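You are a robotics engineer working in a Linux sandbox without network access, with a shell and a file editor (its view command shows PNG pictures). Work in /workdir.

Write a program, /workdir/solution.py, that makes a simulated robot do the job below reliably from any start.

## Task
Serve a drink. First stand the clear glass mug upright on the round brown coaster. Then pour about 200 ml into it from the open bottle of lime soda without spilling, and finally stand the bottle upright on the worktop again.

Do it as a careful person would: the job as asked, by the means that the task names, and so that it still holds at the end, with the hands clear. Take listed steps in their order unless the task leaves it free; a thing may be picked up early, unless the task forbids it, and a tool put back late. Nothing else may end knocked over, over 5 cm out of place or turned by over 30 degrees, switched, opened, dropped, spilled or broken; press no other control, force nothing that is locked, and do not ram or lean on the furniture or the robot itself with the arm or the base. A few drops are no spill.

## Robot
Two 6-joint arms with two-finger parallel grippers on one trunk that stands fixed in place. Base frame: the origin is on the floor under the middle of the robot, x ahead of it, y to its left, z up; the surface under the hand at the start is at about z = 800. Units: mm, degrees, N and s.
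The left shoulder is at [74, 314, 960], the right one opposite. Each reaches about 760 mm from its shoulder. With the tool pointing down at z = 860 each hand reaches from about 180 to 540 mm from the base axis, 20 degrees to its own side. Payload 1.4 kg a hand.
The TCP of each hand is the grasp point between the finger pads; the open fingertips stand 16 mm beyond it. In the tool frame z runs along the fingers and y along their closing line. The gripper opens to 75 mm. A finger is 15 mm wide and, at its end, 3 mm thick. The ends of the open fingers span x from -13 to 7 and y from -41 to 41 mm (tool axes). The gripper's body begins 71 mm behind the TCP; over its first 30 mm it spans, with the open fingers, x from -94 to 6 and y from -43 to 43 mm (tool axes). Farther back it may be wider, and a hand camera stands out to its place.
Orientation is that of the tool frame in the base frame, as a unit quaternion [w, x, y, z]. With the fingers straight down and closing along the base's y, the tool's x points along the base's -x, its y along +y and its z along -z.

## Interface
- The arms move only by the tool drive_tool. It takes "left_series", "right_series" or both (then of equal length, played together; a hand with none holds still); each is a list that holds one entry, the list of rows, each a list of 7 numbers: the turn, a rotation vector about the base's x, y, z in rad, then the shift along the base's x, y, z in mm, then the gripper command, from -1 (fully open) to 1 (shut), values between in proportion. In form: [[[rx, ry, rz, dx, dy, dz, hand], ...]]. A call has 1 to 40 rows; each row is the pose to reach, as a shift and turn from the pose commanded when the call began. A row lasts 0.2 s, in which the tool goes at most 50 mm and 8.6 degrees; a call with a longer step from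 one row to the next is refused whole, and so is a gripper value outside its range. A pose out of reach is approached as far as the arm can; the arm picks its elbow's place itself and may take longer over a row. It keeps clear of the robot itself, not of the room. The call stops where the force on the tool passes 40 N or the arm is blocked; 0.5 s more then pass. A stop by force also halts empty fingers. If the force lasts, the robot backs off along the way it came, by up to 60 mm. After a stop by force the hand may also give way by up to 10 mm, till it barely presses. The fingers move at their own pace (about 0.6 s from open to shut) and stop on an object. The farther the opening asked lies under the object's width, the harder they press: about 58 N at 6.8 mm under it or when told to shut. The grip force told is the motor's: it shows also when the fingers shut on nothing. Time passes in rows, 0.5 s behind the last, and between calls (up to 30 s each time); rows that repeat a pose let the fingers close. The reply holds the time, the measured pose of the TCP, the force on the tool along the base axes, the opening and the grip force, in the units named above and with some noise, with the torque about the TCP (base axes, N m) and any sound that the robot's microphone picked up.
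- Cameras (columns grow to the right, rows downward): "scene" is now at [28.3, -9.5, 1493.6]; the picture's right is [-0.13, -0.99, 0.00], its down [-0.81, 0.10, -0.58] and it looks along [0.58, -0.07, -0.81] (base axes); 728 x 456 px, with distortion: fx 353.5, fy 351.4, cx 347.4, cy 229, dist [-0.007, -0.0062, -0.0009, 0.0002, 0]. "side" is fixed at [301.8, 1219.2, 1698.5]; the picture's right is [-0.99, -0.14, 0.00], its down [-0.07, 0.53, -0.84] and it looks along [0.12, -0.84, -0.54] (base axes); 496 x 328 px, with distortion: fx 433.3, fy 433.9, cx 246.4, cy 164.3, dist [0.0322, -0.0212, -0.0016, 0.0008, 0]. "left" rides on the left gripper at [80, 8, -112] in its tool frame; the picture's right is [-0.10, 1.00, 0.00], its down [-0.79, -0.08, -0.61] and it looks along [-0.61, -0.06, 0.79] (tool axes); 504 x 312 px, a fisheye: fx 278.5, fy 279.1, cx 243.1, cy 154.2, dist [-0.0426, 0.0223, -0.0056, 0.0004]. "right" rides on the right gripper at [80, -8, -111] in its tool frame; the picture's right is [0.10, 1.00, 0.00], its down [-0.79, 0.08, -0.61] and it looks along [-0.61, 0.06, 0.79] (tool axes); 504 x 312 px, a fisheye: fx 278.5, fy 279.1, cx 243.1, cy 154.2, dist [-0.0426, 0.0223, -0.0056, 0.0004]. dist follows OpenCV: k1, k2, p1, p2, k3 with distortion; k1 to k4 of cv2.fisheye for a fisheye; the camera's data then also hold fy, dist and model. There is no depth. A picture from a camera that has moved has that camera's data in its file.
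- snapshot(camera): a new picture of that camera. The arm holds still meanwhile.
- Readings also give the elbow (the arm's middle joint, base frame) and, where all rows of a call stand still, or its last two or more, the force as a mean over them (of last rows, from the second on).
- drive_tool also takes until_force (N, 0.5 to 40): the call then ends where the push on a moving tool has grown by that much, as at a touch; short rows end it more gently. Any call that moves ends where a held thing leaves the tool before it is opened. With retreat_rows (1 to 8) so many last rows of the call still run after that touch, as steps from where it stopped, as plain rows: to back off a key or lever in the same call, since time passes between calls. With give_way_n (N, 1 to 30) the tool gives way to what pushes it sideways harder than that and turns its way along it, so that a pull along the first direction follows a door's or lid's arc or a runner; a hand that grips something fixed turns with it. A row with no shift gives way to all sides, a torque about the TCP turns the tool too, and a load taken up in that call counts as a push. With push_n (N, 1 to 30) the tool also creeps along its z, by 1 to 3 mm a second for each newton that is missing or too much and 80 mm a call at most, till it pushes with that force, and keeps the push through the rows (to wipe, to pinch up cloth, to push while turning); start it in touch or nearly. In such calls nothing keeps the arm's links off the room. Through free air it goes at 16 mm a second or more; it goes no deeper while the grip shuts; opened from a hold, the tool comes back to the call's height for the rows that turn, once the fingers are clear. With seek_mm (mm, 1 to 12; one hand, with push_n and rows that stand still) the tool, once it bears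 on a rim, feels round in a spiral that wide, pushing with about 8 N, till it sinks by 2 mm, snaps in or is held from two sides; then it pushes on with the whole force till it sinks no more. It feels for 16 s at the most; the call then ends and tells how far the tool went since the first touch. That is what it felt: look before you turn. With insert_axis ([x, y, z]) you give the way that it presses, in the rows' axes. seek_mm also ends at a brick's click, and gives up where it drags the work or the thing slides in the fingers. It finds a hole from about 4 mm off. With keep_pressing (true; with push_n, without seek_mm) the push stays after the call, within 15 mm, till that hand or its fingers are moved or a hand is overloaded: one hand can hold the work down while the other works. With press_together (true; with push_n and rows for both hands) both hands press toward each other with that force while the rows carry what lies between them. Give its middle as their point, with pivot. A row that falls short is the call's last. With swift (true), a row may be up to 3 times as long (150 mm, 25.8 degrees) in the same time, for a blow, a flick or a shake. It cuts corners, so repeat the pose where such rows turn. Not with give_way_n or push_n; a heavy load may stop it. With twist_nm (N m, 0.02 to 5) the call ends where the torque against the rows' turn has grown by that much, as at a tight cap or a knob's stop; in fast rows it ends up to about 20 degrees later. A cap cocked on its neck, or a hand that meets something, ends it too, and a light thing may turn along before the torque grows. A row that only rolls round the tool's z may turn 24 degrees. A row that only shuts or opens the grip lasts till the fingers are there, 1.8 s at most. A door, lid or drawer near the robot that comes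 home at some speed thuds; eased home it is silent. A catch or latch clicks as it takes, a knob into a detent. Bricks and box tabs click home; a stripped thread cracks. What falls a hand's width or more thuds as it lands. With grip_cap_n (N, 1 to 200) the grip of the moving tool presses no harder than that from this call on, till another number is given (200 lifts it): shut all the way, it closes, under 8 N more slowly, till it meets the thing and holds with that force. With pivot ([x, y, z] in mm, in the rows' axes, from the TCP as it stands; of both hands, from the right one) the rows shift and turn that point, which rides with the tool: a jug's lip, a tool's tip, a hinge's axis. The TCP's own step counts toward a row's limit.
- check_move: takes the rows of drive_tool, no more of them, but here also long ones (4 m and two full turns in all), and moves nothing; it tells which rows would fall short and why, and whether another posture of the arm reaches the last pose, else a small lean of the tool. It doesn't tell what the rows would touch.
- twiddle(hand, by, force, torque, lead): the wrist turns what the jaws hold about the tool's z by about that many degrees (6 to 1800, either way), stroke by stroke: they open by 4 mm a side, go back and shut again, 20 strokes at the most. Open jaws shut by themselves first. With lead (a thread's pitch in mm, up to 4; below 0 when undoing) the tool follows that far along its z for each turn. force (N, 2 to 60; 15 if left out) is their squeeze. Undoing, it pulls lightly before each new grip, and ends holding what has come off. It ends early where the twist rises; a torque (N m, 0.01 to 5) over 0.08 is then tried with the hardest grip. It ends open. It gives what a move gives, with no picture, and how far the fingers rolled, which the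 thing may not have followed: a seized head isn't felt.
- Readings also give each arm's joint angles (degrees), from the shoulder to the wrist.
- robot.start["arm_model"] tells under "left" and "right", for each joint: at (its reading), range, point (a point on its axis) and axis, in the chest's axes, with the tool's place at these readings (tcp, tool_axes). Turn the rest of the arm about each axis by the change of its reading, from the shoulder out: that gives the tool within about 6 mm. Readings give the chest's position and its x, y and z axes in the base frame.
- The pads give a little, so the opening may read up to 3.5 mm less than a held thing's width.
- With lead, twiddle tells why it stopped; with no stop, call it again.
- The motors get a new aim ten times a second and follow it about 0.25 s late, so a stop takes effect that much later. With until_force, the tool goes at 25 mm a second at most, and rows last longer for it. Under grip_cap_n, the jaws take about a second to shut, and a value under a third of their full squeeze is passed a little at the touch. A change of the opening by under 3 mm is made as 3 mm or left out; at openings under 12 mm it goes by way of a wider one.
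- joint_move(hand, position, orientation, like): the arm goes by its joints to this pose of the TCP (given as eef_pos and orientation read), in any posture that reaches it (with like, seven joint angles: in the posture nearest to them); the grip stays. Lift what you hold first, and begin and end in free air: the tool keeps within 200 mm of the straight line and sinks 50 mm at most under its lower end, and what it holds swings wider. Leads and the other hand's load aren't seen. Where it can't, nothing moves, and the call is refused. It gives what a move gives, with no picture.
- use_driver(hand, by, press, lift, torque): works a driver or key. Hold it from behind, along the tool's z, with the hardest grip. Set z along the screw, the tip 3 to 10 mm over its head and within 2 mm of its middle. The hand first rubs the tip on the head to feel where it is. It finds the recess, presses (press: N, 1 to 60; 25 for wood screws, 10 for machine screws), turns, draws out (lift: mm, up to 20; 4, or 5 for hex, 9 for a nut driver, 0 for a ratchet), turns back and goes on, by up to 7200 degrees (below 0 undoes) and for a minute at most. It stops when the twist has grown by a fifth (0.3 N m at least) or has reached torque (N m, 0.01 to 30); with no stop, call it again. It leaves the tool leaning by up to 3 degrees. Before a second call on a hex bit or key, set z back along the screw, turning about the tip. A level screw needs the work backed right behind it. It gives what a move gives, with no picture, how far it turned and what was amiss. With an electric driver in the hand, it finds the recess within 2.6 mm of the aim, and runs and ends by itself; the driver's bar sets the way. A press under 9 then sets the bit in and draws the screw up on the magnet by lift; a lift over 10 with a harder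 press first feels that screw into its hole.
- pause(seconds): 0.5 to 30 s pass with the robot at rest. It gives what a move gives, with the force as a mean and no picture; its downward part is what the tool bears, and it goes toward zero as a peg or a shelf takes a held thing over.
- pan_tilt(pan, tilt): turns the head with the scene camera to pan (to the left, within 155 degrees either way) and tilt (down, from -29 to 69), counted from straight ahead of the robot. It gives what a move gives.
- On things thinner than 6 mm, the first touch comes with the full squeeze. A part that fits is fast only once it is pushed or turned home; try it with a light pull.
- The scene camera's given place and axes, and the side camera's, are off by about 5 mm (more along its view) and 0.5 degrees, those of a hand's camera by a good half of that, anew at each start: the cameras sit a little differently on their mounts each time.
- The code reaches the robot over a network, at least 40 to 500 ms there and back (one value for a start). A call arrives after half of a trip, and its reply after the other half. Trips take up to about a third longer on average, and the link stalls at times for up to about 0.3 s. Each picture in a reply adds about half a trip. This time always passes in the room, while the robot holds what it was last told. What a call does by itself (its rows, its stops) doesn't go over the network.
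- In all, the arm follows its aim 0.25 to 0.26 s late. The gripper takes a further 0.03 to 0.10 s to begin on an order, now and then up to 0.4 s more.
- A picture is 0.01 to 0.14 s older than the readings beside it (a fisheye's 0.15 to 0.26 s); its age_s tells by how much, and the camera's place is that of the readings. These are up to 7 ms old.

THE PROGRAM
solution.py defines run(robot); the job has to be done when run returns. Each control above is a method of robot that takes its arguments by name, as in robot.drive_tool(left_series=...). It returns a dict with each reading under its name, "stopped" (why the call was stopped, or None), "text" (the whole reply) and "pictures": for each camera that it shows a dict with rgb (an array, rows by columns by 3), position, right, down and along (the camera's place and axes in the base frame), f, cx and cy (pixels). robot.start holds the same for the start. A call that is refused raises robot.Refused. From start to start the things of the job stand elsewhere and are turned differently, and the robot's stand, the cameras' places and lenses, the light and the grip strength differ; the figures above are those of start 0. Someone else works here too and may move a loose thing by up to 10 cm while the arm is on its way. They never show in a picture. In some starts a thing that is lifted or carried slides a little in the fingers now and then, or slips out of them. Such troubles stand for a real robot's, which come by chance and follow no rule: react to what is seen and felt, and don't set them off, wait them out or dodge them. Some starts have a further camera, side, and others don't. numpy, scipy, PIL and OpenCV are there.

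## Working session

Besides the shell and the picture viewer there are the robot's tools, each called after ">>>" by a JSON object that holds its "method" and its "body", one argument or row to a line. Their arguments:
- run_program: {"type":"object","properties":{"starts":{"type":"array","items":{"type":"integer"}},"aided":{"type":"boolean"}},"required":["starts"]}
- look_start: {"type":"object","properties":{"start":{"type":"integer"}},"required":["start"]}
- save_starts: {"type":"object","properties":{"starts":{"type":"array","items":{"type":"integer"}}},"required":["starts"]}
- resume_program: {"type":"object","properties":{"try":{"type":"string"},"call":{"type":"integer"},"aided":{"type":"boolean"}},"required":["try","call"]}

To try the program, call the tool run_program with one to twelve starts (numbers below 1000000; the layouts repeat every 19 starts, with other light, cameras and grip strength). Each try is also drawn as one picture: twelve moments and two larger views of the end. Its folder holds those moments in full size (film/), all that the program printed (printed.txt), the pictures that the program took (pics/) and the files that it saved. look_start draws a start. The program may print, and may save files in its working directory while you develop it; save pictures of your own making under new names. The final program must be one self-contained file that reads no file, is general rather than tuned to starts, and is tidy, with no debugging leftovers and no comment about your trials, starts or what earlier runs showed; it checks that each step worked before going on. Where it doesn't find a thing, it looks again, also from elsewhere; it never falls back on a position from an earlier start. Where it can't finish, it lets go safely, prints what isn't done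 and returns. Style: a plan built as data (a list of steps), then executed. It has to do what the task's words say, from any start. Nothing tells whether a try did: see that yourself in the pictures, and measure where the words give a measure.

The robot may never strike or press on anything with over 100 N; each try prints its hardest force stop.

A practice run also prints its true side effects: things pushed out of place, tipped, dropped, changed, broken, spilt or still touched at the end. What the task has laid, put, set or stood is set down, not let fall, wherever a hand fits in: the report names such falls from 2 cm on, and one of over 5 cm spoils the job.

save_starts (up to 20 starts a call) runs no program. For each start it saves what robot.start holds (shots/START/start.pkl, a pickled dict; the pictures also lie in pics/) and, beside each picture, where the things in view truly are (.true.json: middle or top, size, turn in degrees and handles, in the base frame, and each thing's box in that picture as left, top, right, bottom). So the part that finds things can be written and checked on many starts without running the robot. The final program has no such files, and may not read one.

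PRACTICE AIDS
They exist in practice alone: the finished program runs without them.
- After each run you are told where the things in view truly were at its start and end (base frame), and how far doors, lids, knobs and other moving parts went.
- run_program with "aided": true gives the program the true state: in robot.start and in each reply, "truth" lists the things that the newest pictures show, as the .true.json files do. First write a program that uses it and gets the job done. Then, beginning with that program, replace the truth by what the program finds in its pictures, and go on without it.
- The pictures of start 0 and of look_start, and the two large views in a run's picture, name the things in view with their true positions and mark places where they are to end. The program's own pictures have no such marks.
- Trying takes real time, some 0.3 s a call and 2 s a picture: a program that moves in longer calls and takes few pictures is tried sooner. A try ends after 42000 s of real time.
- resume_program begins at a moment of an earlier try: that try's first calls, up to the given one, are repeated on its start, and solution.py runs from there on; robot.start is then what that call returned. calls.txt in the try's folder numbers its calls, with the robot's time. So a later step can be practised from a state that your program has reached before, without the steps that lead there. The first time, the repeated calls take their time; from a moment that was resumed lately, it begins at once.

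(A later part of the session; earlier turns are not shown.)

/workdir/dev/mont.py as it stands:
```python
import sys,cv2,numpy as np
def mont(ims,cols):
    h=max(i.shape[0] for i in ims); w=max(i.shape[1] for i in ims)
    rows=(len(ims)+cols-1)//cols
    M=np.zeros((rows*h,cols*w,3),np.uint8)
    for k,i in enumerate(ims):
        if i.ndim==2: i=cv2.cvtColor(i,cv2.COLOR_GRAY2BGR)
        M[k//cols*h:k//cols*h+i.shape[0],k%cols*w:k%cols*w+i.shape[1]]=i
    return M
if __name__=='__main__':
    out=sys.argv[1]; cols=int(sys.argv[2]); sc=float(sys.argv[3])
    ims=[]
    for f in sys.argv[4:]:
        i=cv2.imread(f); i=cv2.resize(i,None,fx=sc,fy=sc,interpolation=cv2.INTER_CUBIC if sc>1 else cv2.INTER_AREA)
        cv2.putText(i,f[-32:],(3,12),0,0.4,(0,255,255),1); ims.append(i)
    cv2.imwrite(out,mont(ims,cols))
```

View /workdir/dev/m1.png

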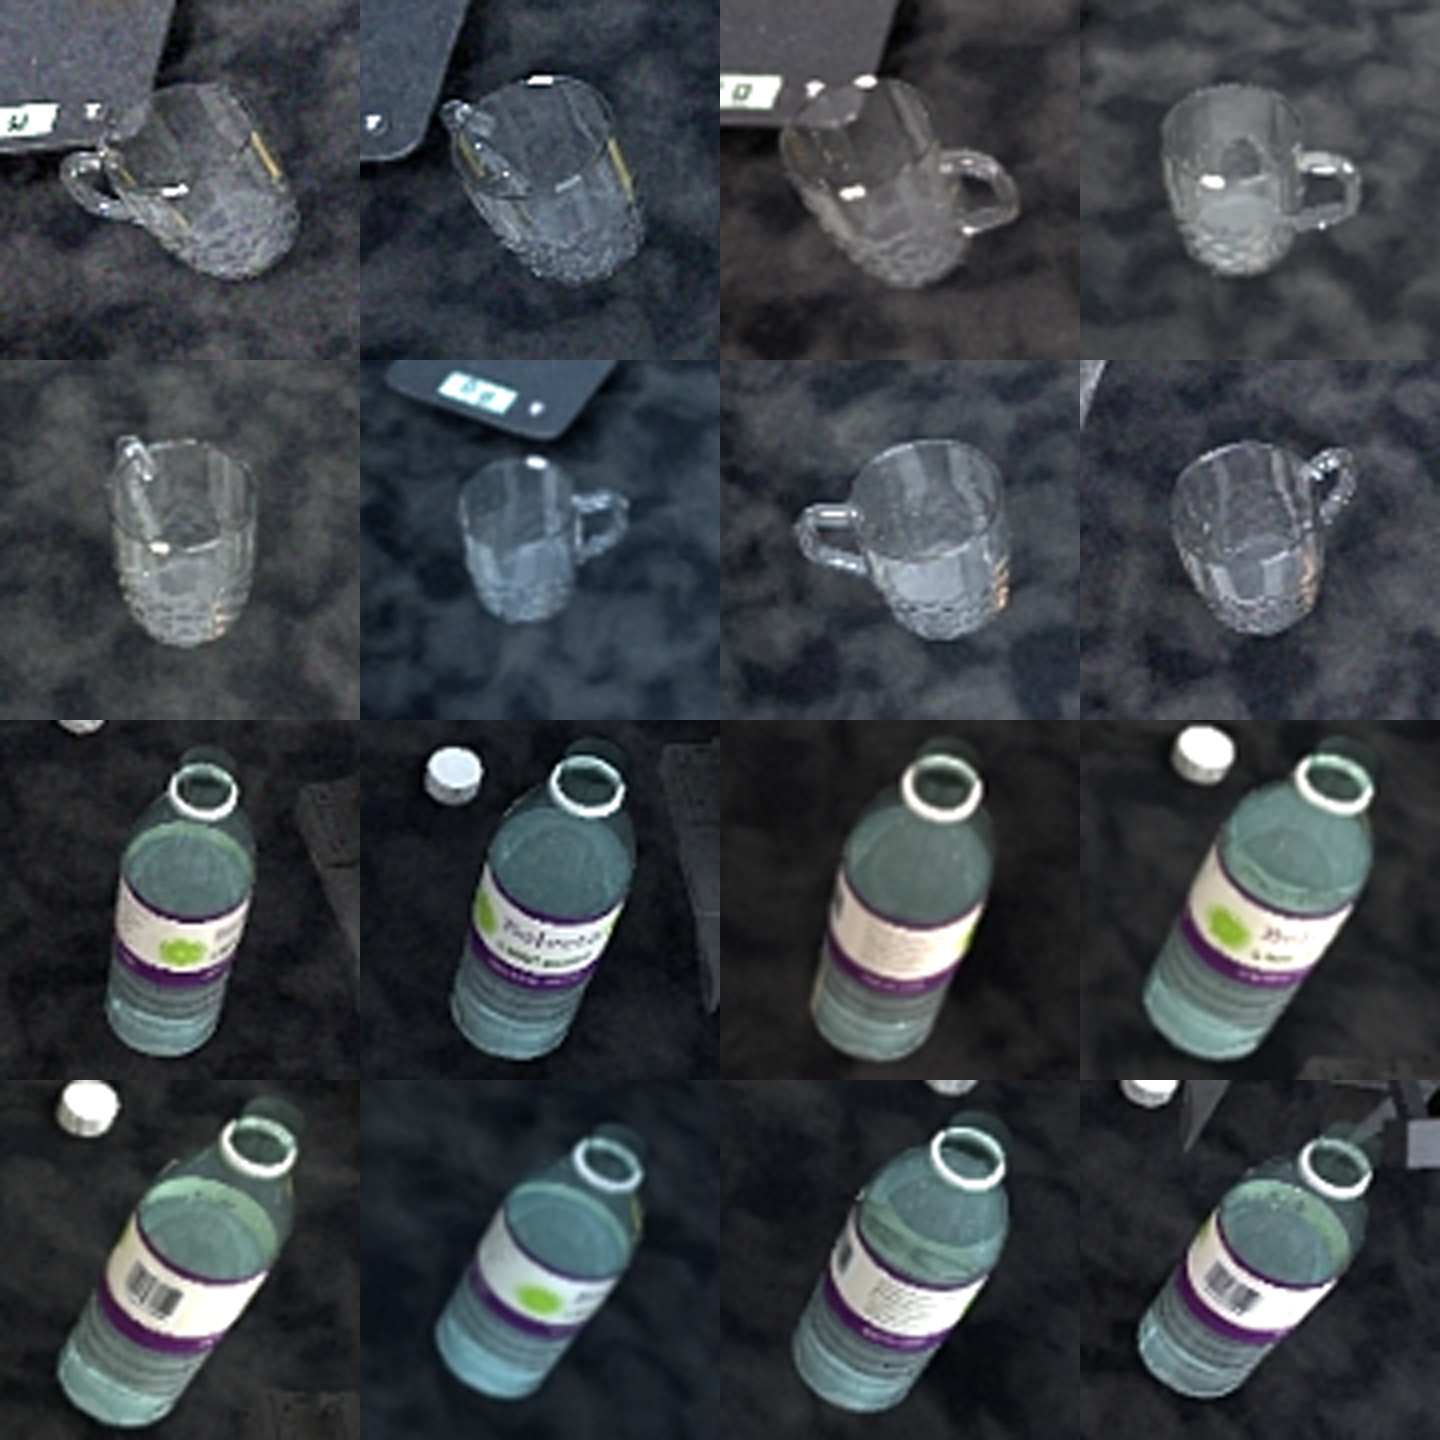

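```bash
cd /workdir; cat > dev/base.py <<'E'
import math
import cv2
import numpy as np
from scipy import ndimage, optimize
from scipy.spatial.transform import Rotation

UP = np.array([0.0, 0.0, 1.0])
FINGERS_DOWN = np.diag([-1.0, 1.0, -1.0])

def unit(v):
    v = np.asarray(v, float)
    return v / np.linalg.norm(v, axis=-1, keepdims=True)

def turn(axis, degrees):
    return Rotation.from_rotvec(unit(axis) * math.radians(degrees)).as_matrix()

def pose(R, p):
    T = np.eye(4)
    T[:3, :3], T[:3, 3] = R, p
    return T

def apply(T, points):
    return np.asarray(points, float) @ T[:3, :3].T + T[:3, 3]

def aim(heading, pitch, roll=0.0):
    return turn(UP, heading) @ turn([0, 1, 0], -pitch) @ FINGERS_DOWN @ turn(UP, roll)

def level(heading):
    return np.array([math.cos(math.radians(heading)), math.sin(math.radians(heading)), 0.0])

def bearing(v):
    return math.degrees(math.atan2(v[1], v[0]))

def rotvec(R):
    return Rotation.from_matrix(R).as_rotvec()

def blend(A, B, s):
    R = Rotation.from_rotvec(s * rotvec(B[:3, :3] @ A[:3, :3].T)).as_matrix() @ A[:3, :3]
    return pose(R, A[:3, 3] + s * (B[:3, 3] - A[:3, 3]))

class Camera:
    def __init__(self, picture):
        self.rgb = np.asarray(picture["rgb"])
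        axes = np.column_stack([picture[k] for k in ("right", "down", "along")])
        self.pose = pose(Rotation.from_matrix(axes).as_matrix(), picture["position"])
        self.focal = np.array([picture["f"], picture.get("fy", picture["f"])], float)
        self.centre = np.array([picture["cx"], picture["cy"]], float)
        self.dist = np.asarray(picture.get("dist", np.zeros(5)), float)
        self.fisheye = picture.get("model") == "fisheye"
    def project(self, points, at=None):
        T = self.pose if at is None else at
        q = (np.asarray(points, float) - T[:3, 3]) @ T[:3, :3]
        k = self.dist
        if self.fisheye:
            r = np.hypot(q[..., 0], q[..., 1]) + 1e-9
            t = np.minimum(np.arctan2(r, q[..., 2]), 1.6)
            s = t * t
            xy = q[..., :2] * (t * (1 + s * (k[0] + s * (k[1] + s * (k[2] + s * k[3])))) / r)[..., None]
        else:
            z = np.maximum(q[..., 2], 1.0)
            x, y = np.clip(q[..., 0] / z, -1.6, 1.6), np.clip(q[..., 1] / z, -1.6, 1.6)
            s = x * x + y * y
            g = 1 + s * (k[0] + s * (k[1] + s * k[4]))
            xy = np.stack([x * g + 2 * k[2] * x * y + k[3] * (s + 2 * x * x),
                           y * g + k[2] * (s + 2 * y * y) + 2 * k[3] * x * y], -1)
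        return xy * self.focal + self.centre
    def rays(self, pixels):
        K = np.array([[self.focal[0], 0, self.centre[0]], [0, self.focal[1], self.centre[1]], [0, 0, 1]])
        px = np.asarray(pixels, float)
        lens = cv2.fisheye if self.fisheye else cv2
        xy = lens.undistortPoints(px.reshape(-1, 1, 2), K, self.dist[:4] if self.fisheye else self.dist).reshape(px.shape)
        return unit(np.concatenate([xy, np.ones(px.shape[:-1] + (1,))], -1)) @ self.pose[:3, :3].T
    def on_plane(self, pixels, z):
        d = self.rays(pixels)
        return self.pose[:3, 3] + d * ((z - self.pose[2, 3]) / d[..., 2])[..., None]

def ik(side, T):
    """canonical angles: q1, j2, j4, j5, a, b and points"""
    base = np.array([60.0, 300.0 if side == "left" else -300.0, 960.0])
    W = apply(T, [-44.4, 0, -166.0]) - base
    q1 = bearing(W)
    M = turn(UP, -q1) @ T[:3, :3] @ FINGERS_DOWN
    phi, a, b = Rotation.from_matrix(M).as_euler("YXZ", degrees=True)
    r = math.hypot(W[0], W[1]) - 20 + 74 * math.sin(math.radians(phi)); h = W[2] + 74 * math.cos(math.radians(phi))
    d = math.hypot(r, h); L1, L2 = 264.0, 252.3
    if d > L1 + L2: return None
    inner = math.degrees(math.acos((L1 * L1 + L2 * L2 - d * d) / (2 * L1 * L2)))
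    j2 = 90 - math.degrees(math.atan2(h, r) + math.acos((L1 * L1 + d * d - L2 * L2) / (2 * L1 * d)))
    j4 = 193.7 - inner
    return np.array([q1, j2, j4, 180 + phi - j2 - j4, a, b])

def tool_pose(reading, side):
    w, x, y, z = reading[side + "_orientation"]
    return pose(Rotation.from_quat([x, y, z, w]).as_matrix(), reading[side + "_eef_pos"])
E
cat > dev/rec.py <<'E'

import pickle, time
class Rec:
    """development only: keeps every reply"""
    def __init__(self, robot):
        self._r = robot; self.start = robot.start; self.Refused = robot.Refused; self.log = [("start", {}, robot.start, "")]; self.tag = ""
    def __getattr__(self, name):
        f = getattr(self._r, name)
        def call(**kw):
            r = f(**kw); self.log.append((name, kw, r, self.tag)); return r
        return call
    def save(self):
        pickle.dump(self.log, open("log.pkl", "wb"))
E
cat > dev/simple.py <<'E'

class Bot:
    def __init__(self, robot):
        self.r = robot; self.last = robot.start; self.grip = {"left": -1.0, "right": -1.0}; self.truth = {}
        self.note(robot.start)
    def note(self, r):
        if "left_eef_pos" in r: self.last = r
        tr = r.get("truth")
        if tr:
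            for t in (tr["things"] if isinstance(tr, dict) else tr): self.truth[t["name"]] = t
        return r
    def T(self, side): return tool_pose(self.last, side)
    def play(self, side, poses, **kw):
        for i in range(0, len(poses), 40):
            A = self.T(side) if i == 0 else poses[i - 1]
            rows = [[*map(float, rotvec(P[:3, :3] @ A[:3, :3].T)), *map(float, P[:3, 3] - A[:3, 3]), self.grip[side]] for P in poses[i:i + 40]]
            r = self.note(self.r.drive_tool(**{side + "_series": [rows]}, **kw))
            if r["stopped"]: print("STOPPED", r["stopped"]); break
        return r
    def go(self, side, B, mm=30, deg=6, **kw):
        A = self.T(side)
        n = max(np.linalg.norm(B[:3, 3] - A[:3, 3]) / mm, np.degrees(np.linalg.norm(rotvec(B[:3, :3] @ A[:3, :3].T))) / deg)
        n = int(n * 1.5) + 1
        s = np.arange(1, n + 1) / n
        r = self.play(side, [blend(A, B, x * x * (3 - 2 * x)) for x in s], **kw)
        N = self.T(side)
        print(side, "t=%.1f" % r["clock"], "to", B[:3, 3].round(), "err", (N[:3, 3] - B[:3, 3]).round(1), np.degrees(rotvec(N[:3, :3] @ B[:3, :3].T)).round(1), "F", r[side + "_force"], "j", r[side + "_joint angles"], list(r.get("pictures") or []))
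        return r
    def hand(self, side, g, n=4, **kw):
        self.grip[side] = g
        r = self.note(self.r.drive_tool(**{side + "_series": [[[0, 0, 0, 0, 0, 0, g]] * n]}, **kw))
        print(side, "gap", r[side + "_finger_gap"], r[side + "_gripper_force"], r["stopped"])
        return r
    def snap(self, cam):
        r = self.note(self.r.snapshot(camera=cam))
        return Camera(r["pictures"][cam])

def run(robot):
    rec = Rec(robot)
    try: main(Bot(rec))
    finally: rec.save()
E
cat > dev/e1.py <<'E'

def main(b):
    print(type(b.r.start["truth"]), b.r.start["truth"])
    mug = np.array(b.truth["glass mug"]["centre"]); bot = np.array(b.truth["bottle of lime soda"]["centre"])
    for s in ("left", "right"):
        T = b.T(s); T[2, 3] += 100; r = b.go(s, T)
    print(r["text"]); print(r.keys())
    b.go("left", pose(aim(30, 30), [300, 440, 1050]))
    b.go("right", pose(aim(-15, 30), [310, -370, 1050]))
    r = b.note(b.r.pan_tilt(pan=8, tilt=52)); print(r["text"], list(r["pictures"]))
    b.snap("scene"); b.snap("scene")
    h = bearing(mug - [60, 300, 0])
    for pitch, back, up in [(10, 130, 170), (25, 60, 150), (40, 40, 110), (40, 0, 85), (40, 120, 60)]:
        b.go("left", pose(aim(h, pitch), mug - back * level(h) + up * UP)); b.snap("left")
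    b.snap("scene")
    b.go("left", pose(aim(30, 30), [300, 440, 1050]))
    h = bearing(bot - [60, -300, 0])
    b.go("right", pose(aim(h, 50), bot - 130 * level(h) + 100 * UP)); b.snap("right")
    for pitch, back, up in [(65, 110, 40), (73, 70, 10)]:
        b.go("right", pose(aim(h, pitch), bot - back * level(h) + up * UP)); b.snap("right")
    b.snap("scene"); b.snap("side")
    print(b.r.check_move(right_series=[[[0,0,0,500,0,0,-1]]]))
E
cat dev/base.py dev/rec.py dev/simple.py dev/e1.py > solution.py
python3 - <<'E'
import sys,pickle; sys.path.insert(0,'dev')
from base import *
d=pickle.load(open('shots/0/start.pkl','rb'))
for s in('left','right'): print(ik(s,tool_pose(d,s)).round(1),d[s+'_joint angles'])
print(ik('left',pose(aim(30, 30), [300, 440, 1050])),ik('right',pose(aim(-15, 30), [310, -370, 1050])))
mug=np.array([596,353,847.]);bot=np.array([453,-174,907.])
h = bearing(mug - [60, 300, 0])
for pitch, back, up in [(10, 130, 170), (25, 60, 150), (40, 40, 110), (40, 0, 85), (40, 120, 60)]: print(ik('left',pose(aim(h, pitch), mug - back * level(h) + up * UP)))
h = bearing(bot - [60, -300, 0])
for pitch, back, up in [(50,130,100),(65, 110, 40), (73, 70, 10)]: print(ik('right',pose(aim(h, pitch), bot - back * level(h) + up * UP)))
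E
```

```text
[ 46.3  26.6  92.5  60.    0.3 -46.2] [-46.4, 26.5, 0.0, 92.6, 59.9, 90.3, -46.3]
[-0.1 26.9 93.2 60.1 -0.2  0.3] [-0.1, 26.8, 0.0, 93.3, 60.1, 90.2, -0.3]
[ 30.30540331 -14.8201763  103.63096003  61.18956872  -0.15270111
  -0.26448765] [-15.77527535 -18.63427633 106.25303436  62.38351321   0.3876288
   0.67141839]
[ 5.64708408 35.57845185 48.10806858 86.31347958  0.          0.        ]
[ 5.64708408e+00  3.50727238e+01  5.55202283e+01  6.44070480e+01
  0.00000000e+00 -3.18055468e-15]
[5.64708408e+00 2.41550421e+01 8.67157837e+01 2.91291742e+01
 0.00000000e+00 6.36110936e-15]
[ 5.64708408 34.1911415  77.24943572 28.55942278  0.          0.        ]
[  5.64708408  10.23273703 116.91924589  12.84801708   0.
   0.        ]
[ 1.77764056e+01 -3.31849558e+01  1.33627204e+02  2.95577523e+01
  0.00000000e+00  6.36110936e-15]
[ 1.77764056e+01 -3.54410647e+01  1.59171021e+02 -8.72995638e+00
 -1.27222187e-14  0.00000000e+00]
[ 17.77640565 -13.9534903  165.34396419 -44.39047389   0.
   0.        ]
```

>>> {"method": "run_program", "body": {
  "starts": [0],
  "aided": true
}}

```text
start 0: the program ran to its end; ended at 43 s after 28 calls; force stops 0; side effects: none; picture: runs/002_start0/film.png
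truly, at the start (base frame, mm): glass mug middle [596.0, 353.0, 847.0], turned 87.0 degrees; coaster middle [460.0, 65.0, 803.0], turned -48.0 degrees; bottle of lime soda middle [453.0, -174.0, 907.0], turned -36.0 degrees; main worktop top [725.0, 0.0, 800.0], turned 0.0 degrees; top drawer middle [545.0, -280.0, 636.0], slid to 0.0 (shut 0.0, open 360.0); bottle cap middle [700.0, -170.0, 808.0], turned 0.0 degrees; grey and yellow cloth middle [807.0, -417.0, 825.0], its own corners [[796.0, -466.0, 804.0], [922.0, -407.0, 805.0], [877.0, -529.0, 805.0], [644.0, -424.0, 806.0]], 34% lying open; kitchen scale tare button middle [694.0, 435.0, 819.0], slid to -0.0 (shut 0.0, open 2.0)
truly, at the end (base frame, mm): glass mug middle [609.0, 425.0, 847.0], turned 87.0 degrees; coaster middle [460.0, 65.0, 803.0], turned -48.0 degrees; bottle of lime soda middle [453.0, -174.0, 907.0], turned -36.0 degrees; main worktop top [725.0, 0.0, 800.0], turned 0.0 degrees; bottle cap middle [700.0, -170.0, 808.0], turned 0.0 degrees; top drawer middle [545.0, -280.0, 636.0], slid to 0.0 (shut 0.0, open 360.0)
truly, parts that move: top drawer slides from 0 (shut) to 360 (open) mm: 0 at the start, 0 to 0 on the way, 0 at the end; kitchen scale tare button slides from 0 (shut) to 2 (open) mm: -0 at the start, -0 to -0 on the way, -0 at the end
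.0], [0.0, 0.0, 1.0]]
head pan, tilt: [7.9, 52.0] []
left t=16.4 to [ 467.  340. 1017.] err [-0.4  0.6  3.1] [ 0.1 -1.1  0.8] F [-6.0, -0.5, -3.4] j [-5.8, 34.0, 0.0, 50.0, 84.9, 90.1, 0.6] []
left t=18.9 to [536. 347. 997.] err [-1.4  0.4  1.7] [ 0.2  0.4 -0.2] F [-9.8, -1.0, -3.6] j [-5.6, 35.1, 0.0, 55.0, 65.3, 90.1, -0.2] []
left t=21.6 to [556. 349. 957.] err [ 1.3 -0.9 -8.1] [ 0.2  1.1 -0.2] F [9.2, 1.6, 2.0] j [-5.5, 25.4, 0.0, 86.5, 29.2, 90.2, -0.2] []
left t=23.8 to [596. 353. 932.] err [-2.4 -0.7  6.8] [ 0.3 -0.8 -0.2] F [-5.6, -0.3, 0.4] j [-5.6, 32.7, 0.0, 78.5, 28.1, 90.0, -0.2] []
left t=26.9 to [477. 341. 907.] err [ 2.7  0.7 -5.9] [-0.2  0.7 -0.1] F [5.1, 0.0, 0.9] j [-5.8, 11.7, 0.0, 116.4, 12.7, 89.7, -0.1] []
left t=32.1 to [ 300.  440. 1050.] err [ 0.8 -1.4 -1.1] [-0.1 -0.1 -0. ] F [-0.6, -3.2, -4.5] j [-30.1, -15.1, 0.0, 104.1, 60.8, 89.8, 0.0] []
right t=35.0 to [ 329. -214. 1007.] err [ 0.5 -0.6  2.1] [0.1 0.1 0. ] F [2.0, -0.6, 2.1] j [17.5, -33.1, 0.0, 133.1, 30.1, 89.8, -0.1] []
right t=37.6 to [ 348. -208.  947.] err [1.9 1.7 2.6] [ 0.3 -0.8 -0.1] F [-0.2, -0.2, 3.6] j [18.1, -35.3, 0.0, 159.3, -9.7, 90.3, 0.1] []
right t=39.9 to [ 386. -195.  917.] err [-0.5  0.4 -3. ] [-0.2  0.2  0.3] F [-3.1, -0.7, 2.5] j [17.9, -13.2, 0.0, 165.8, -45.4, 89.9, -0.3] []
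{'stopped': None, 'text': 'right hand would fall short: row 1 (row 1: the arm is stretched; short by 88.0 mm and 0.0 degrees; no clear posture reaches the last pose from here)', 'right hand would fall short': 'row 1 (row 1: the arm is stretched; short by 88.0 mm and 0.0 degrees; no clear posture reaches the last pose from here)', 'truth': [{'name': 'glass mug', 'centre': [609.0, 425.0, 847.0], 'size': [119.0, 80.0, 94.0], 'yaw': 87.0, 'tilt': 0, 'foot_top_z': [800.0, 894.0]}, {'name': 'coaster', 'centre': [460.0, 65.0, 803.0], 'size': [100.0, 100.0, 6.0], 'yaw': -48.0, 'tilt': 0, 'foot_top_z': [800.0, 806.0]}, {'name': 'bottle of lime soda', 'centre': [453.0, -174.0, 907.0], 'size': [64.0, 64.0, 214.0], 'yaw': -36.0, 'tilt': 0, 'foot_top_z': [800.0, 1014.0]}, {'name': 'main worktop', 'top': [725.0, 0.0, 800.0], 'size': [740.0, 1240.0], 'yaw': 0.0}, {'name': 'bottle cap', 'centre': [700.0, -170.0, 808.0], 'size': [31.0, 31.0, 16.0], 'yaw': 0.0, 'tilt': 0, 'foot_top_z': [800.0, 816.0]}, {'name': 'top drawer', 'centre': [545.0, -280.0, 636.0], 'handles': [[338.0, -280.0, 699.0]], 'moves': 'slides', 'axis': [-1.0, 0.0, 0.0], 'now': 0.0, 'shut_open': [0.0, 360.0]}], 'pictures': {}}
```

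```bash
cd /workdir; ls runs/002_start0 runs/002_start0/pics; cut -c1-260 runs/002_start0/printed.txt | head -32; cat runs/002_start0/calls.txt | cut -c1-150 | head -14; cd runs/002_start0/pics; python3 /workdir/dev/mont.py /workdir/dev/m1.png 3 1 *left.png *right.png
```

```text
runs/002_start0:
calls.txt
film
film.png
log.pkl
pics
printed.txt
solution.py

runs/002_start0/pics:
000_left.json
000_left.png
000_right.json
000_right.png
000_scene.json
000_scene.png
000_side.json
000_side.png
007_scene.json
007_scene.png
008_scene.json
008_scene.png
010_left.json
010_left.png
013_left.json
013_left.png
015_left.json
015_left.png
017_left.json
017_left.png
020_left.json
020_left.png
021_scene.json
021_scene.png
025_right.json
025_right.png
027_right.json
027_right.png
029_right.json
029_right.png
031_scene.json
031_scene.png
032_side.json
032_side.png
<class 'list'> [{'name': 'glass mug', 'centre': [596.0, 353.0, 847.0], 'size': [119.0, 80.0, 94.0], 'yaw': 87.0, 'tilt': 0, 'foot_top_z': [800.0, 894.0]}, {'name': 'coaster', 'centre': [460.0, 65.0, 803.0], 'size': [100.0, 100.0, 6.0], 'yaw': -48.0, 'tilt': 0,
left t=1.9 to [281. 579. 989.] err [ 0.4 -1.2 -4.4] [-0.5  0.3  0.1] F [-1.4, -2.9, -2.7] j [-46.2, 25.1, 0.0, 72.8, 81.7, 90.3, -46.0] []
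right t=4.2 to [ 396. -302.  984.] err [ 0.   0.1 -4.1] [-0.   0.7 -0. ] F [-4.8, 0.8, -3.8] j [-0.2, 25.2, 0.0, 73.8, 81.9, 90.2, -0.3] []
clock: 4.2
left_eef_pos: [281.6, 578.4, 984.8]
left_orientation: [0.001, -0.002, 1.0, 0.005]
left_force: [-0.7, -1.4, -2.7]
left_wrist_torque: [0.03, -0.06, 0.04]
left_finger_gap: 75.0
left_gripper_force: 0.2
left_joint angles: [-46.2, 25.1, 0.0, 72.8, 81.7, 90.3, -46.1]
left_elbow: [151.0, 395.2, 1199.1]
right_eef_pos: [396.2, -301.6, 980.2]
right_orientation: [-0.008, -0.002, 1.0, -0.002]
right_force: [-4.8, 0.8, -3.8]
right_wrist_torque: [0.03, -0.09, -0.02]
right_finger_gap: 75.0
right_gripper_force: 0.0
right_joint angles: [-0.2, 25.2, 0.0, 73.8, 81.9, 90.2, -0.3]
right_elbow: [192.9, -300.0, 1198.9]
right joints allow a turn about the tool's z of: [120.0, -120.0]
chest position: [-0.0, 0.1, 960.0]
chest axes: [[1.0, 0.0, 0.0], [0.0, 1.0, 0.0], [0.0, 0.0, 1.0]]
head pan, tilt: [-7.3, 54.3]
dict_keys(['stopped', 'text', 'clock', 'left_eef_pos', 'left_orientation', 'left_force', 'left_wrist_torque', 'left_finger_gap', 'left_gripper_force', 'left_joint angles', 'left_elbow', 'right_eef_pos', 'right_orientation', 'right_force', 'right_wrist_torque',
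left t=7.5 to [ 300.  440. 1050.] err [-0.2  2.2  3.2] [0.3 0.3 0.1] F [-0.7, 1.2, -0.8] j [-30.5, -14.5, 0.0, 102.7, 61.9, 90.1, -0.6] []
right t=10.3 to [ 310. -370. 1050.] err [-0.4  0.2  4.5] [ 0.1 -0.4 -0.2] F [2.3, -0.1, 2.6] j [-15.8, -18.9, 0.0, 105.5, 63.0, 89.5, -0.4] []
clock: 12.1
left_eef_pos: [299.9, 442.0, 1053.1]
left_orientation: [0.248, -0.249, 0.934, 0.07]
left_force: [0.0, 1.2, 2.1]
left_wrist_torque: [-0.03, 0.06, -0.05]
1 1.9 s drive_tool
2 4.2 s drive_tool
3 7.5 s drive_tool
4 10.3 s drive_tool
5 12.1 s pan_tilt
6 12.5 s snapshot
7 13.2 s snapshot
8 16.4 s drive_tool
9 16.9 s snapshot
10 18.9 s drive_tool
11 19.6 s snapshot
12 21.6 s drive_tool
13 22.0 s snapshot
14 23.8 s drive_tool
```

View /workdir/dev/m1.png

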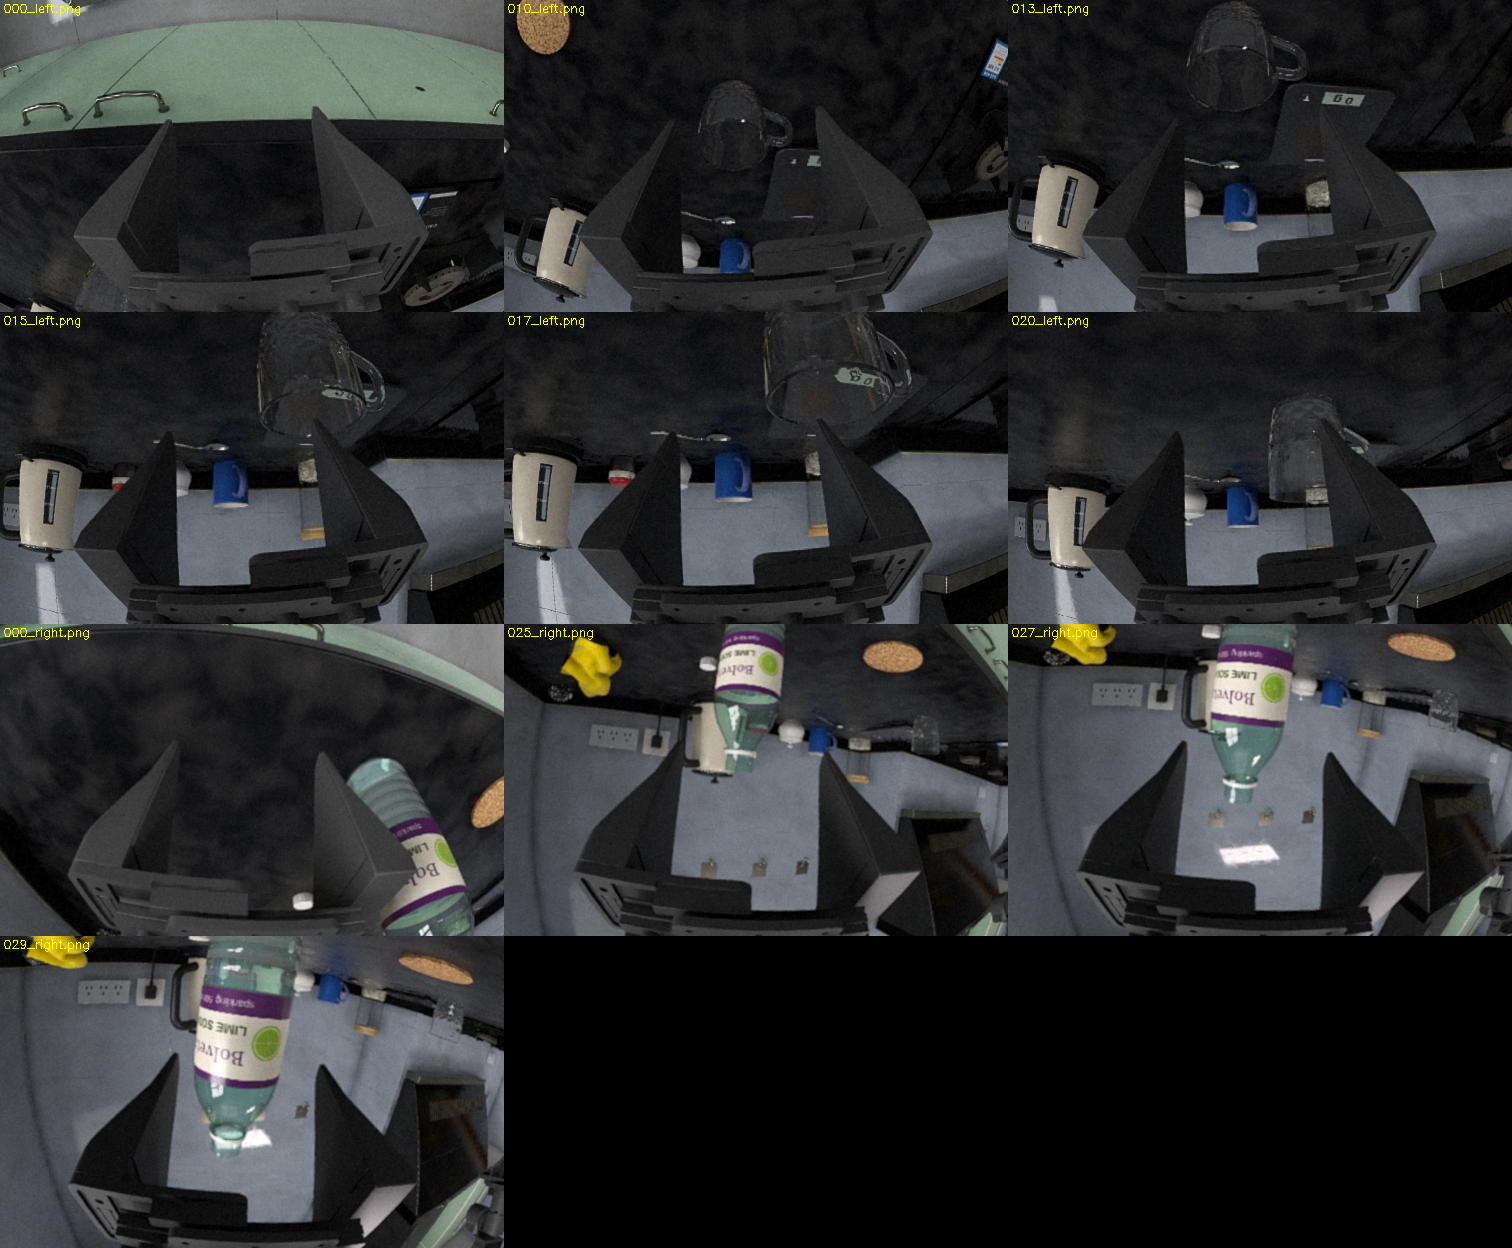

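```bash
cd /workdir; cat > dev/util.py <<'E'
import sys,pickle,json,glob; sys.path.insert(0,'/workdir/dev')
import numpy as np, cv2
from mont import mont
np.set_printoptions(suppress=True,precision=2,linewidth=170)
def load(run):
    f=glob.glob(f'/workdir/runs/{run}*/log.pkl')[0]
    return pickle.load(open(f,'rb'))
def shots(log,cam=None):
    out=[]
    for i,(n,kw,r,tag) in enumerate(log):
        for c,p in (r.get('pictures') or {}).items():
            if cam in (None,c): out.append((i,c,p,r,tag))
    return out
def truth(r): return {t['name']:t for t in r.get('truth',[])}
def save(name,ims,cols): cv2.imwrite(f'/workdir/dev/{name}.png',cv2.cvtColor(mont(ims,cols),cv2.COLOR_RGB2BGR))
def gam(im,g=0.55,k=1.0): return (np.clip(k*im/255.,0,1)**g*255).astype(np.uint8)
def big(im,s): return cv2.resize(im,None,fx=s,fy=s,interpolation=cv2.INTER_CUBIC)
E
python3 - <<'E'
import sys; sys.path.insert(0,'dev')
from util import *; from base import *
log=load('002')
X,Y=np.meshgrid(np.arange(800,350,-1.),np.arange(550,50,-1.),indexing='ij')
P=np.stack([X,Y,X*0+800],-1)
ims=[]
for i,c,p,r,tag in shots(log):
    if i in(6,7,9,11,13,0) and c in('scene','left') and not(i==0 and c=='left'):
        cam=Camera(p); uv=cam.project(P).astype(np.float32)
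        o=cv2.remap(cam.rgb,uv[...,0],uv[...,1],cv2.INTER_LINEAR); ims.append(np.clip(o*4.,0,255).astype(np.uint8)); print(i,c)
save('m1',ims,3)
E
```

```text
0 scene
6 scene
7 scene
9 left
11 left
13 left
```

View /workdir/dev/m1.png

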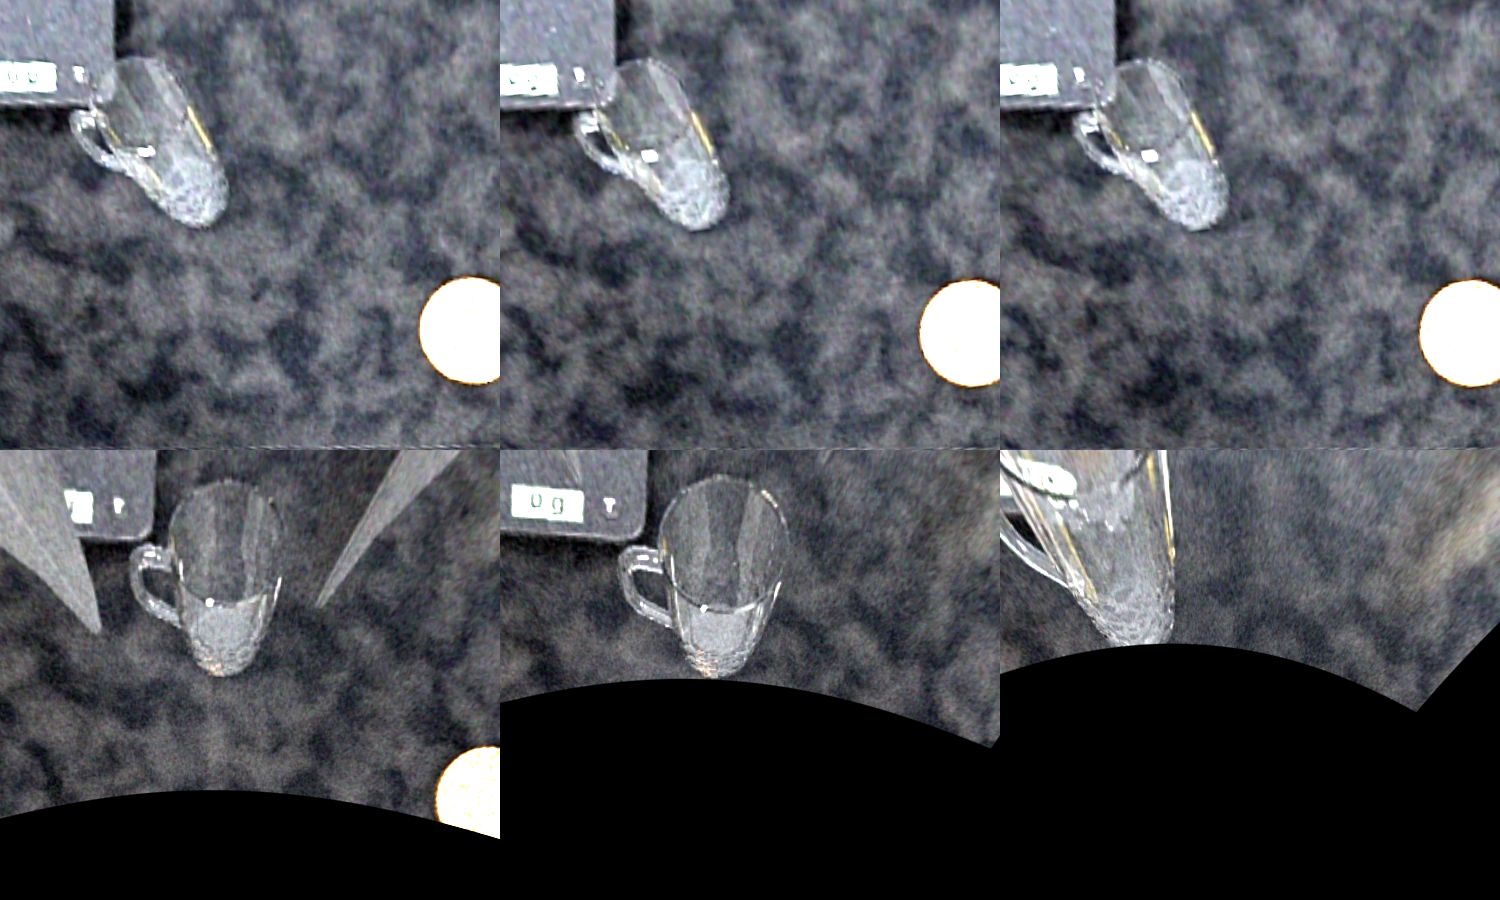

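```bash
cd /workdir; cat > dev/reg.py <<'E'

TOP = 800.0
MAP_STEP = 2.0
MAP_ORIGIN = np.array([200.0, -640.0])
MAP_SHAPE = (400, 680)

def sample(image, uv):
    uv = np.asarray(uv, np.float32)
    flat = uv.reshape(-1, 2)
    n = len(flat)
    grid = np.resize(flat, (-(-n // 1024), 1024, 2))
    out = cv2.remap(image, grid, None, cv2.INTER_LINEAR, borderMode=cv2.BORDER_CONSTANT)
    return out.reshape((-1,) + image.shape[2:])[:n].reshape(uv.shape[:-1] + image.shape[2:])

def blur(image, sigma):
    return cv2.GaussianBlur(image, (0, 0), sigma)

def map_points():
    i, j = np.mgrid[:MAP_SHAPE[0], :MAP_SHAPE[1]]
    return np.stack([MAP_ORIGIN[0] + MAP_STEP * i, MAP_ORIGIN[1] + MAP_STEP * j, np.full(i.shape, TOP)], -1)

MAP = map_points()

def mottling(cam, hidden=None):
    grey = blur(cam.rgb.astype(np.float32).mean(2), 0.8) + 1
    if hidden is not None: grey = grey * ~hidden
    view = MAP - cam.pose[:3, 3]
    flat = sample(grey, cam.project(MAP))
    seen = (flat > 1) & (-view[..., 2] > 0.3 * np.linalg.norm(view, axis=-1))
    if seen.sum() < 500: return np.zeros(MAP_SHAPE, np.float32), seen & False
    dark = np.percentile(flat[seen], 20)
    valid = ndimage.binary_erosion(seen & (flat < 2.2 * dark), iterations=3)
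    w = valid.astype(np.float32)
    mean = lambda a, s: blur(a * w, s) / (blur(w, s) + 1e-3)
    band = mean(flat, 1.3) - mean(flat, 8)
    band /= np.sqrt(mean(band * band, 15)) + 0.1
    return np.clip(band, -2.5, 2.5) * w, valid

def register(cam, ref, hidden=None, verbose=False):
    def pattern(spacing):
        band, valid = mottling(cam, hidden)
        keep = valid[::spacing, ::spacing]
        return MAP[::spacing, ::spacing][keep] - cam.pose[:3, 3], band[::spacing, ::spacing][keep]
    def read(image, origin, rays):
        xy = origin[..., :2] + rays[..., :2] * ((TOP - origin[..., 2]) / np.minimum(rays[..., 2], -1))[..., None]
        return sample(image, ((xy - MAP_ORIGIN) / MAP_STEP)[..., ::-1])
    rays, values = pattern(5)
    if len(values) < 150: return 0.0
    steps = np.radians(np.arange(-9, 9.1, 1.5))
    turns = Rotation.from_rotvec(np.stack(np.meshgrid(steps, steps, steps), -1).reshape(-1, 3)).as_matrix().astype(np.float32)
    hand = cam.pose[:3, 3] + 130 * cam.pose[:3, 2]
    origins = (hand + turns @ (cam.pose[:3, 3] - hand)).astype(np.float32)
    soft = blur(ref, 2.0)
    scores = read(soft, origins[:, None], rays.astype(np.float32) @ turns.transpose(0, 2, 1)) @ values
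    k = np.argmax(scores)
    cam.pose = pose(turns[k] @ cam.pose[:3, :3], origins[k])
    for image in (soft * 1.3, ref, ref):
        rays, values = pattern(2)
        def misfit(x):
            R = Rotation.from_rotvec(x[:3] / 200).as_matrix()
            return np.r_[read(image, cam.pose[:3, 3] + x[3:], rays @ R.T) * 0.8 - values, x / 3]
        def slope(x):
            return np.column_stack([(misfit(x + e) - misfit(x - e)) for e in 0.5 * np.eye(6)])
        x = optimize.least_squares(misfit, np.zeros(6), slope, loss="cauchy", f_scale=0.8, max_nfev=15, x_scale=5.0).x
        cam.pose = pose(Rotation.from_rotvec(x[:3] / 200).as_matrix() @ cam.pose[:3, :3], cam.pose[:3, 3] + x[3:])
    rays, values = pattern(2)
    found = read(ref, cam.pose[:3, 3], rays)
    ok = found != 0
    c = np.corrcoef(found[ok], values[ok])[0, 1]
    return c, ok.sum(), c * math.sqrt(ok.sum() * 16 / 400)
E
cat dev/base.py dev/reg.py > dev/lib0.py
python3 - <<'E'
import sys,time; sys.path.insert(0,'dev')
from util import *; from lib0 import *
log=load('002')
S=shots(log,'scene')
ref=(mottling(Camera(S[1][2]))[0]+mottling(Camera(S[2][2]))[0])/2
ims=[np.clip(128+50*ref,0,255).astype(np.uint8)]
for i,c,p,r,tag in shots(log):
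    if c in('left','right'):
        cam=Camera(p); T0=cam.pose.copy(); t=time.time(); q=register(cam,ref)
        H=tool_pose(r,c); H1=cam.pose@np.linalg.inv(T0)@H
        print(i,c,q,'rot',np.degrees(rotvec(H1[:3,:3]@H[:3,:3].T)),'tool',np.degrees(rotvec(H[:3,:3].T@H1[:3,:3])),'tcp',H1[:3,3]-H[:3,3],'%.1fs'%(time.time()-t))
        if i in(9,11,13): ims.append(np.clip(128+50*mottling(cam)[0],0,255).astype(np.uint8))
save('m1',ims,2)
E
```

```text
0 right (np.float64(0.6160985764429767), np.int64(12722), np.float64(13.898178864724665)) rot [-0.11 -3.03  2.22] tool [ 0.13 -3.04 -2.21] tcp [ 5.84  5.48 -2.14] 1.0s
0 left (np.float64(0.43968610937612534), np.int64(9412), np.float64(8.53127026746543)) rot [-2.02  1.2   3.47] tool [ 1.99  1.26 -3.47] tcp [ 3.17 12.83  2.87] 0.8sTraceback (most recent call last):
  File "<stdin>", line 10, in <module>
  File "/workdir/dev/lib0.py", line 93, in tool_pose
    w, x, y, z = reading[side + "_orientation"]
                 ~~~~~~~^^^^^^^^^^^^^^^^^^^^^^^
KeyError: 'left_orientation'
```

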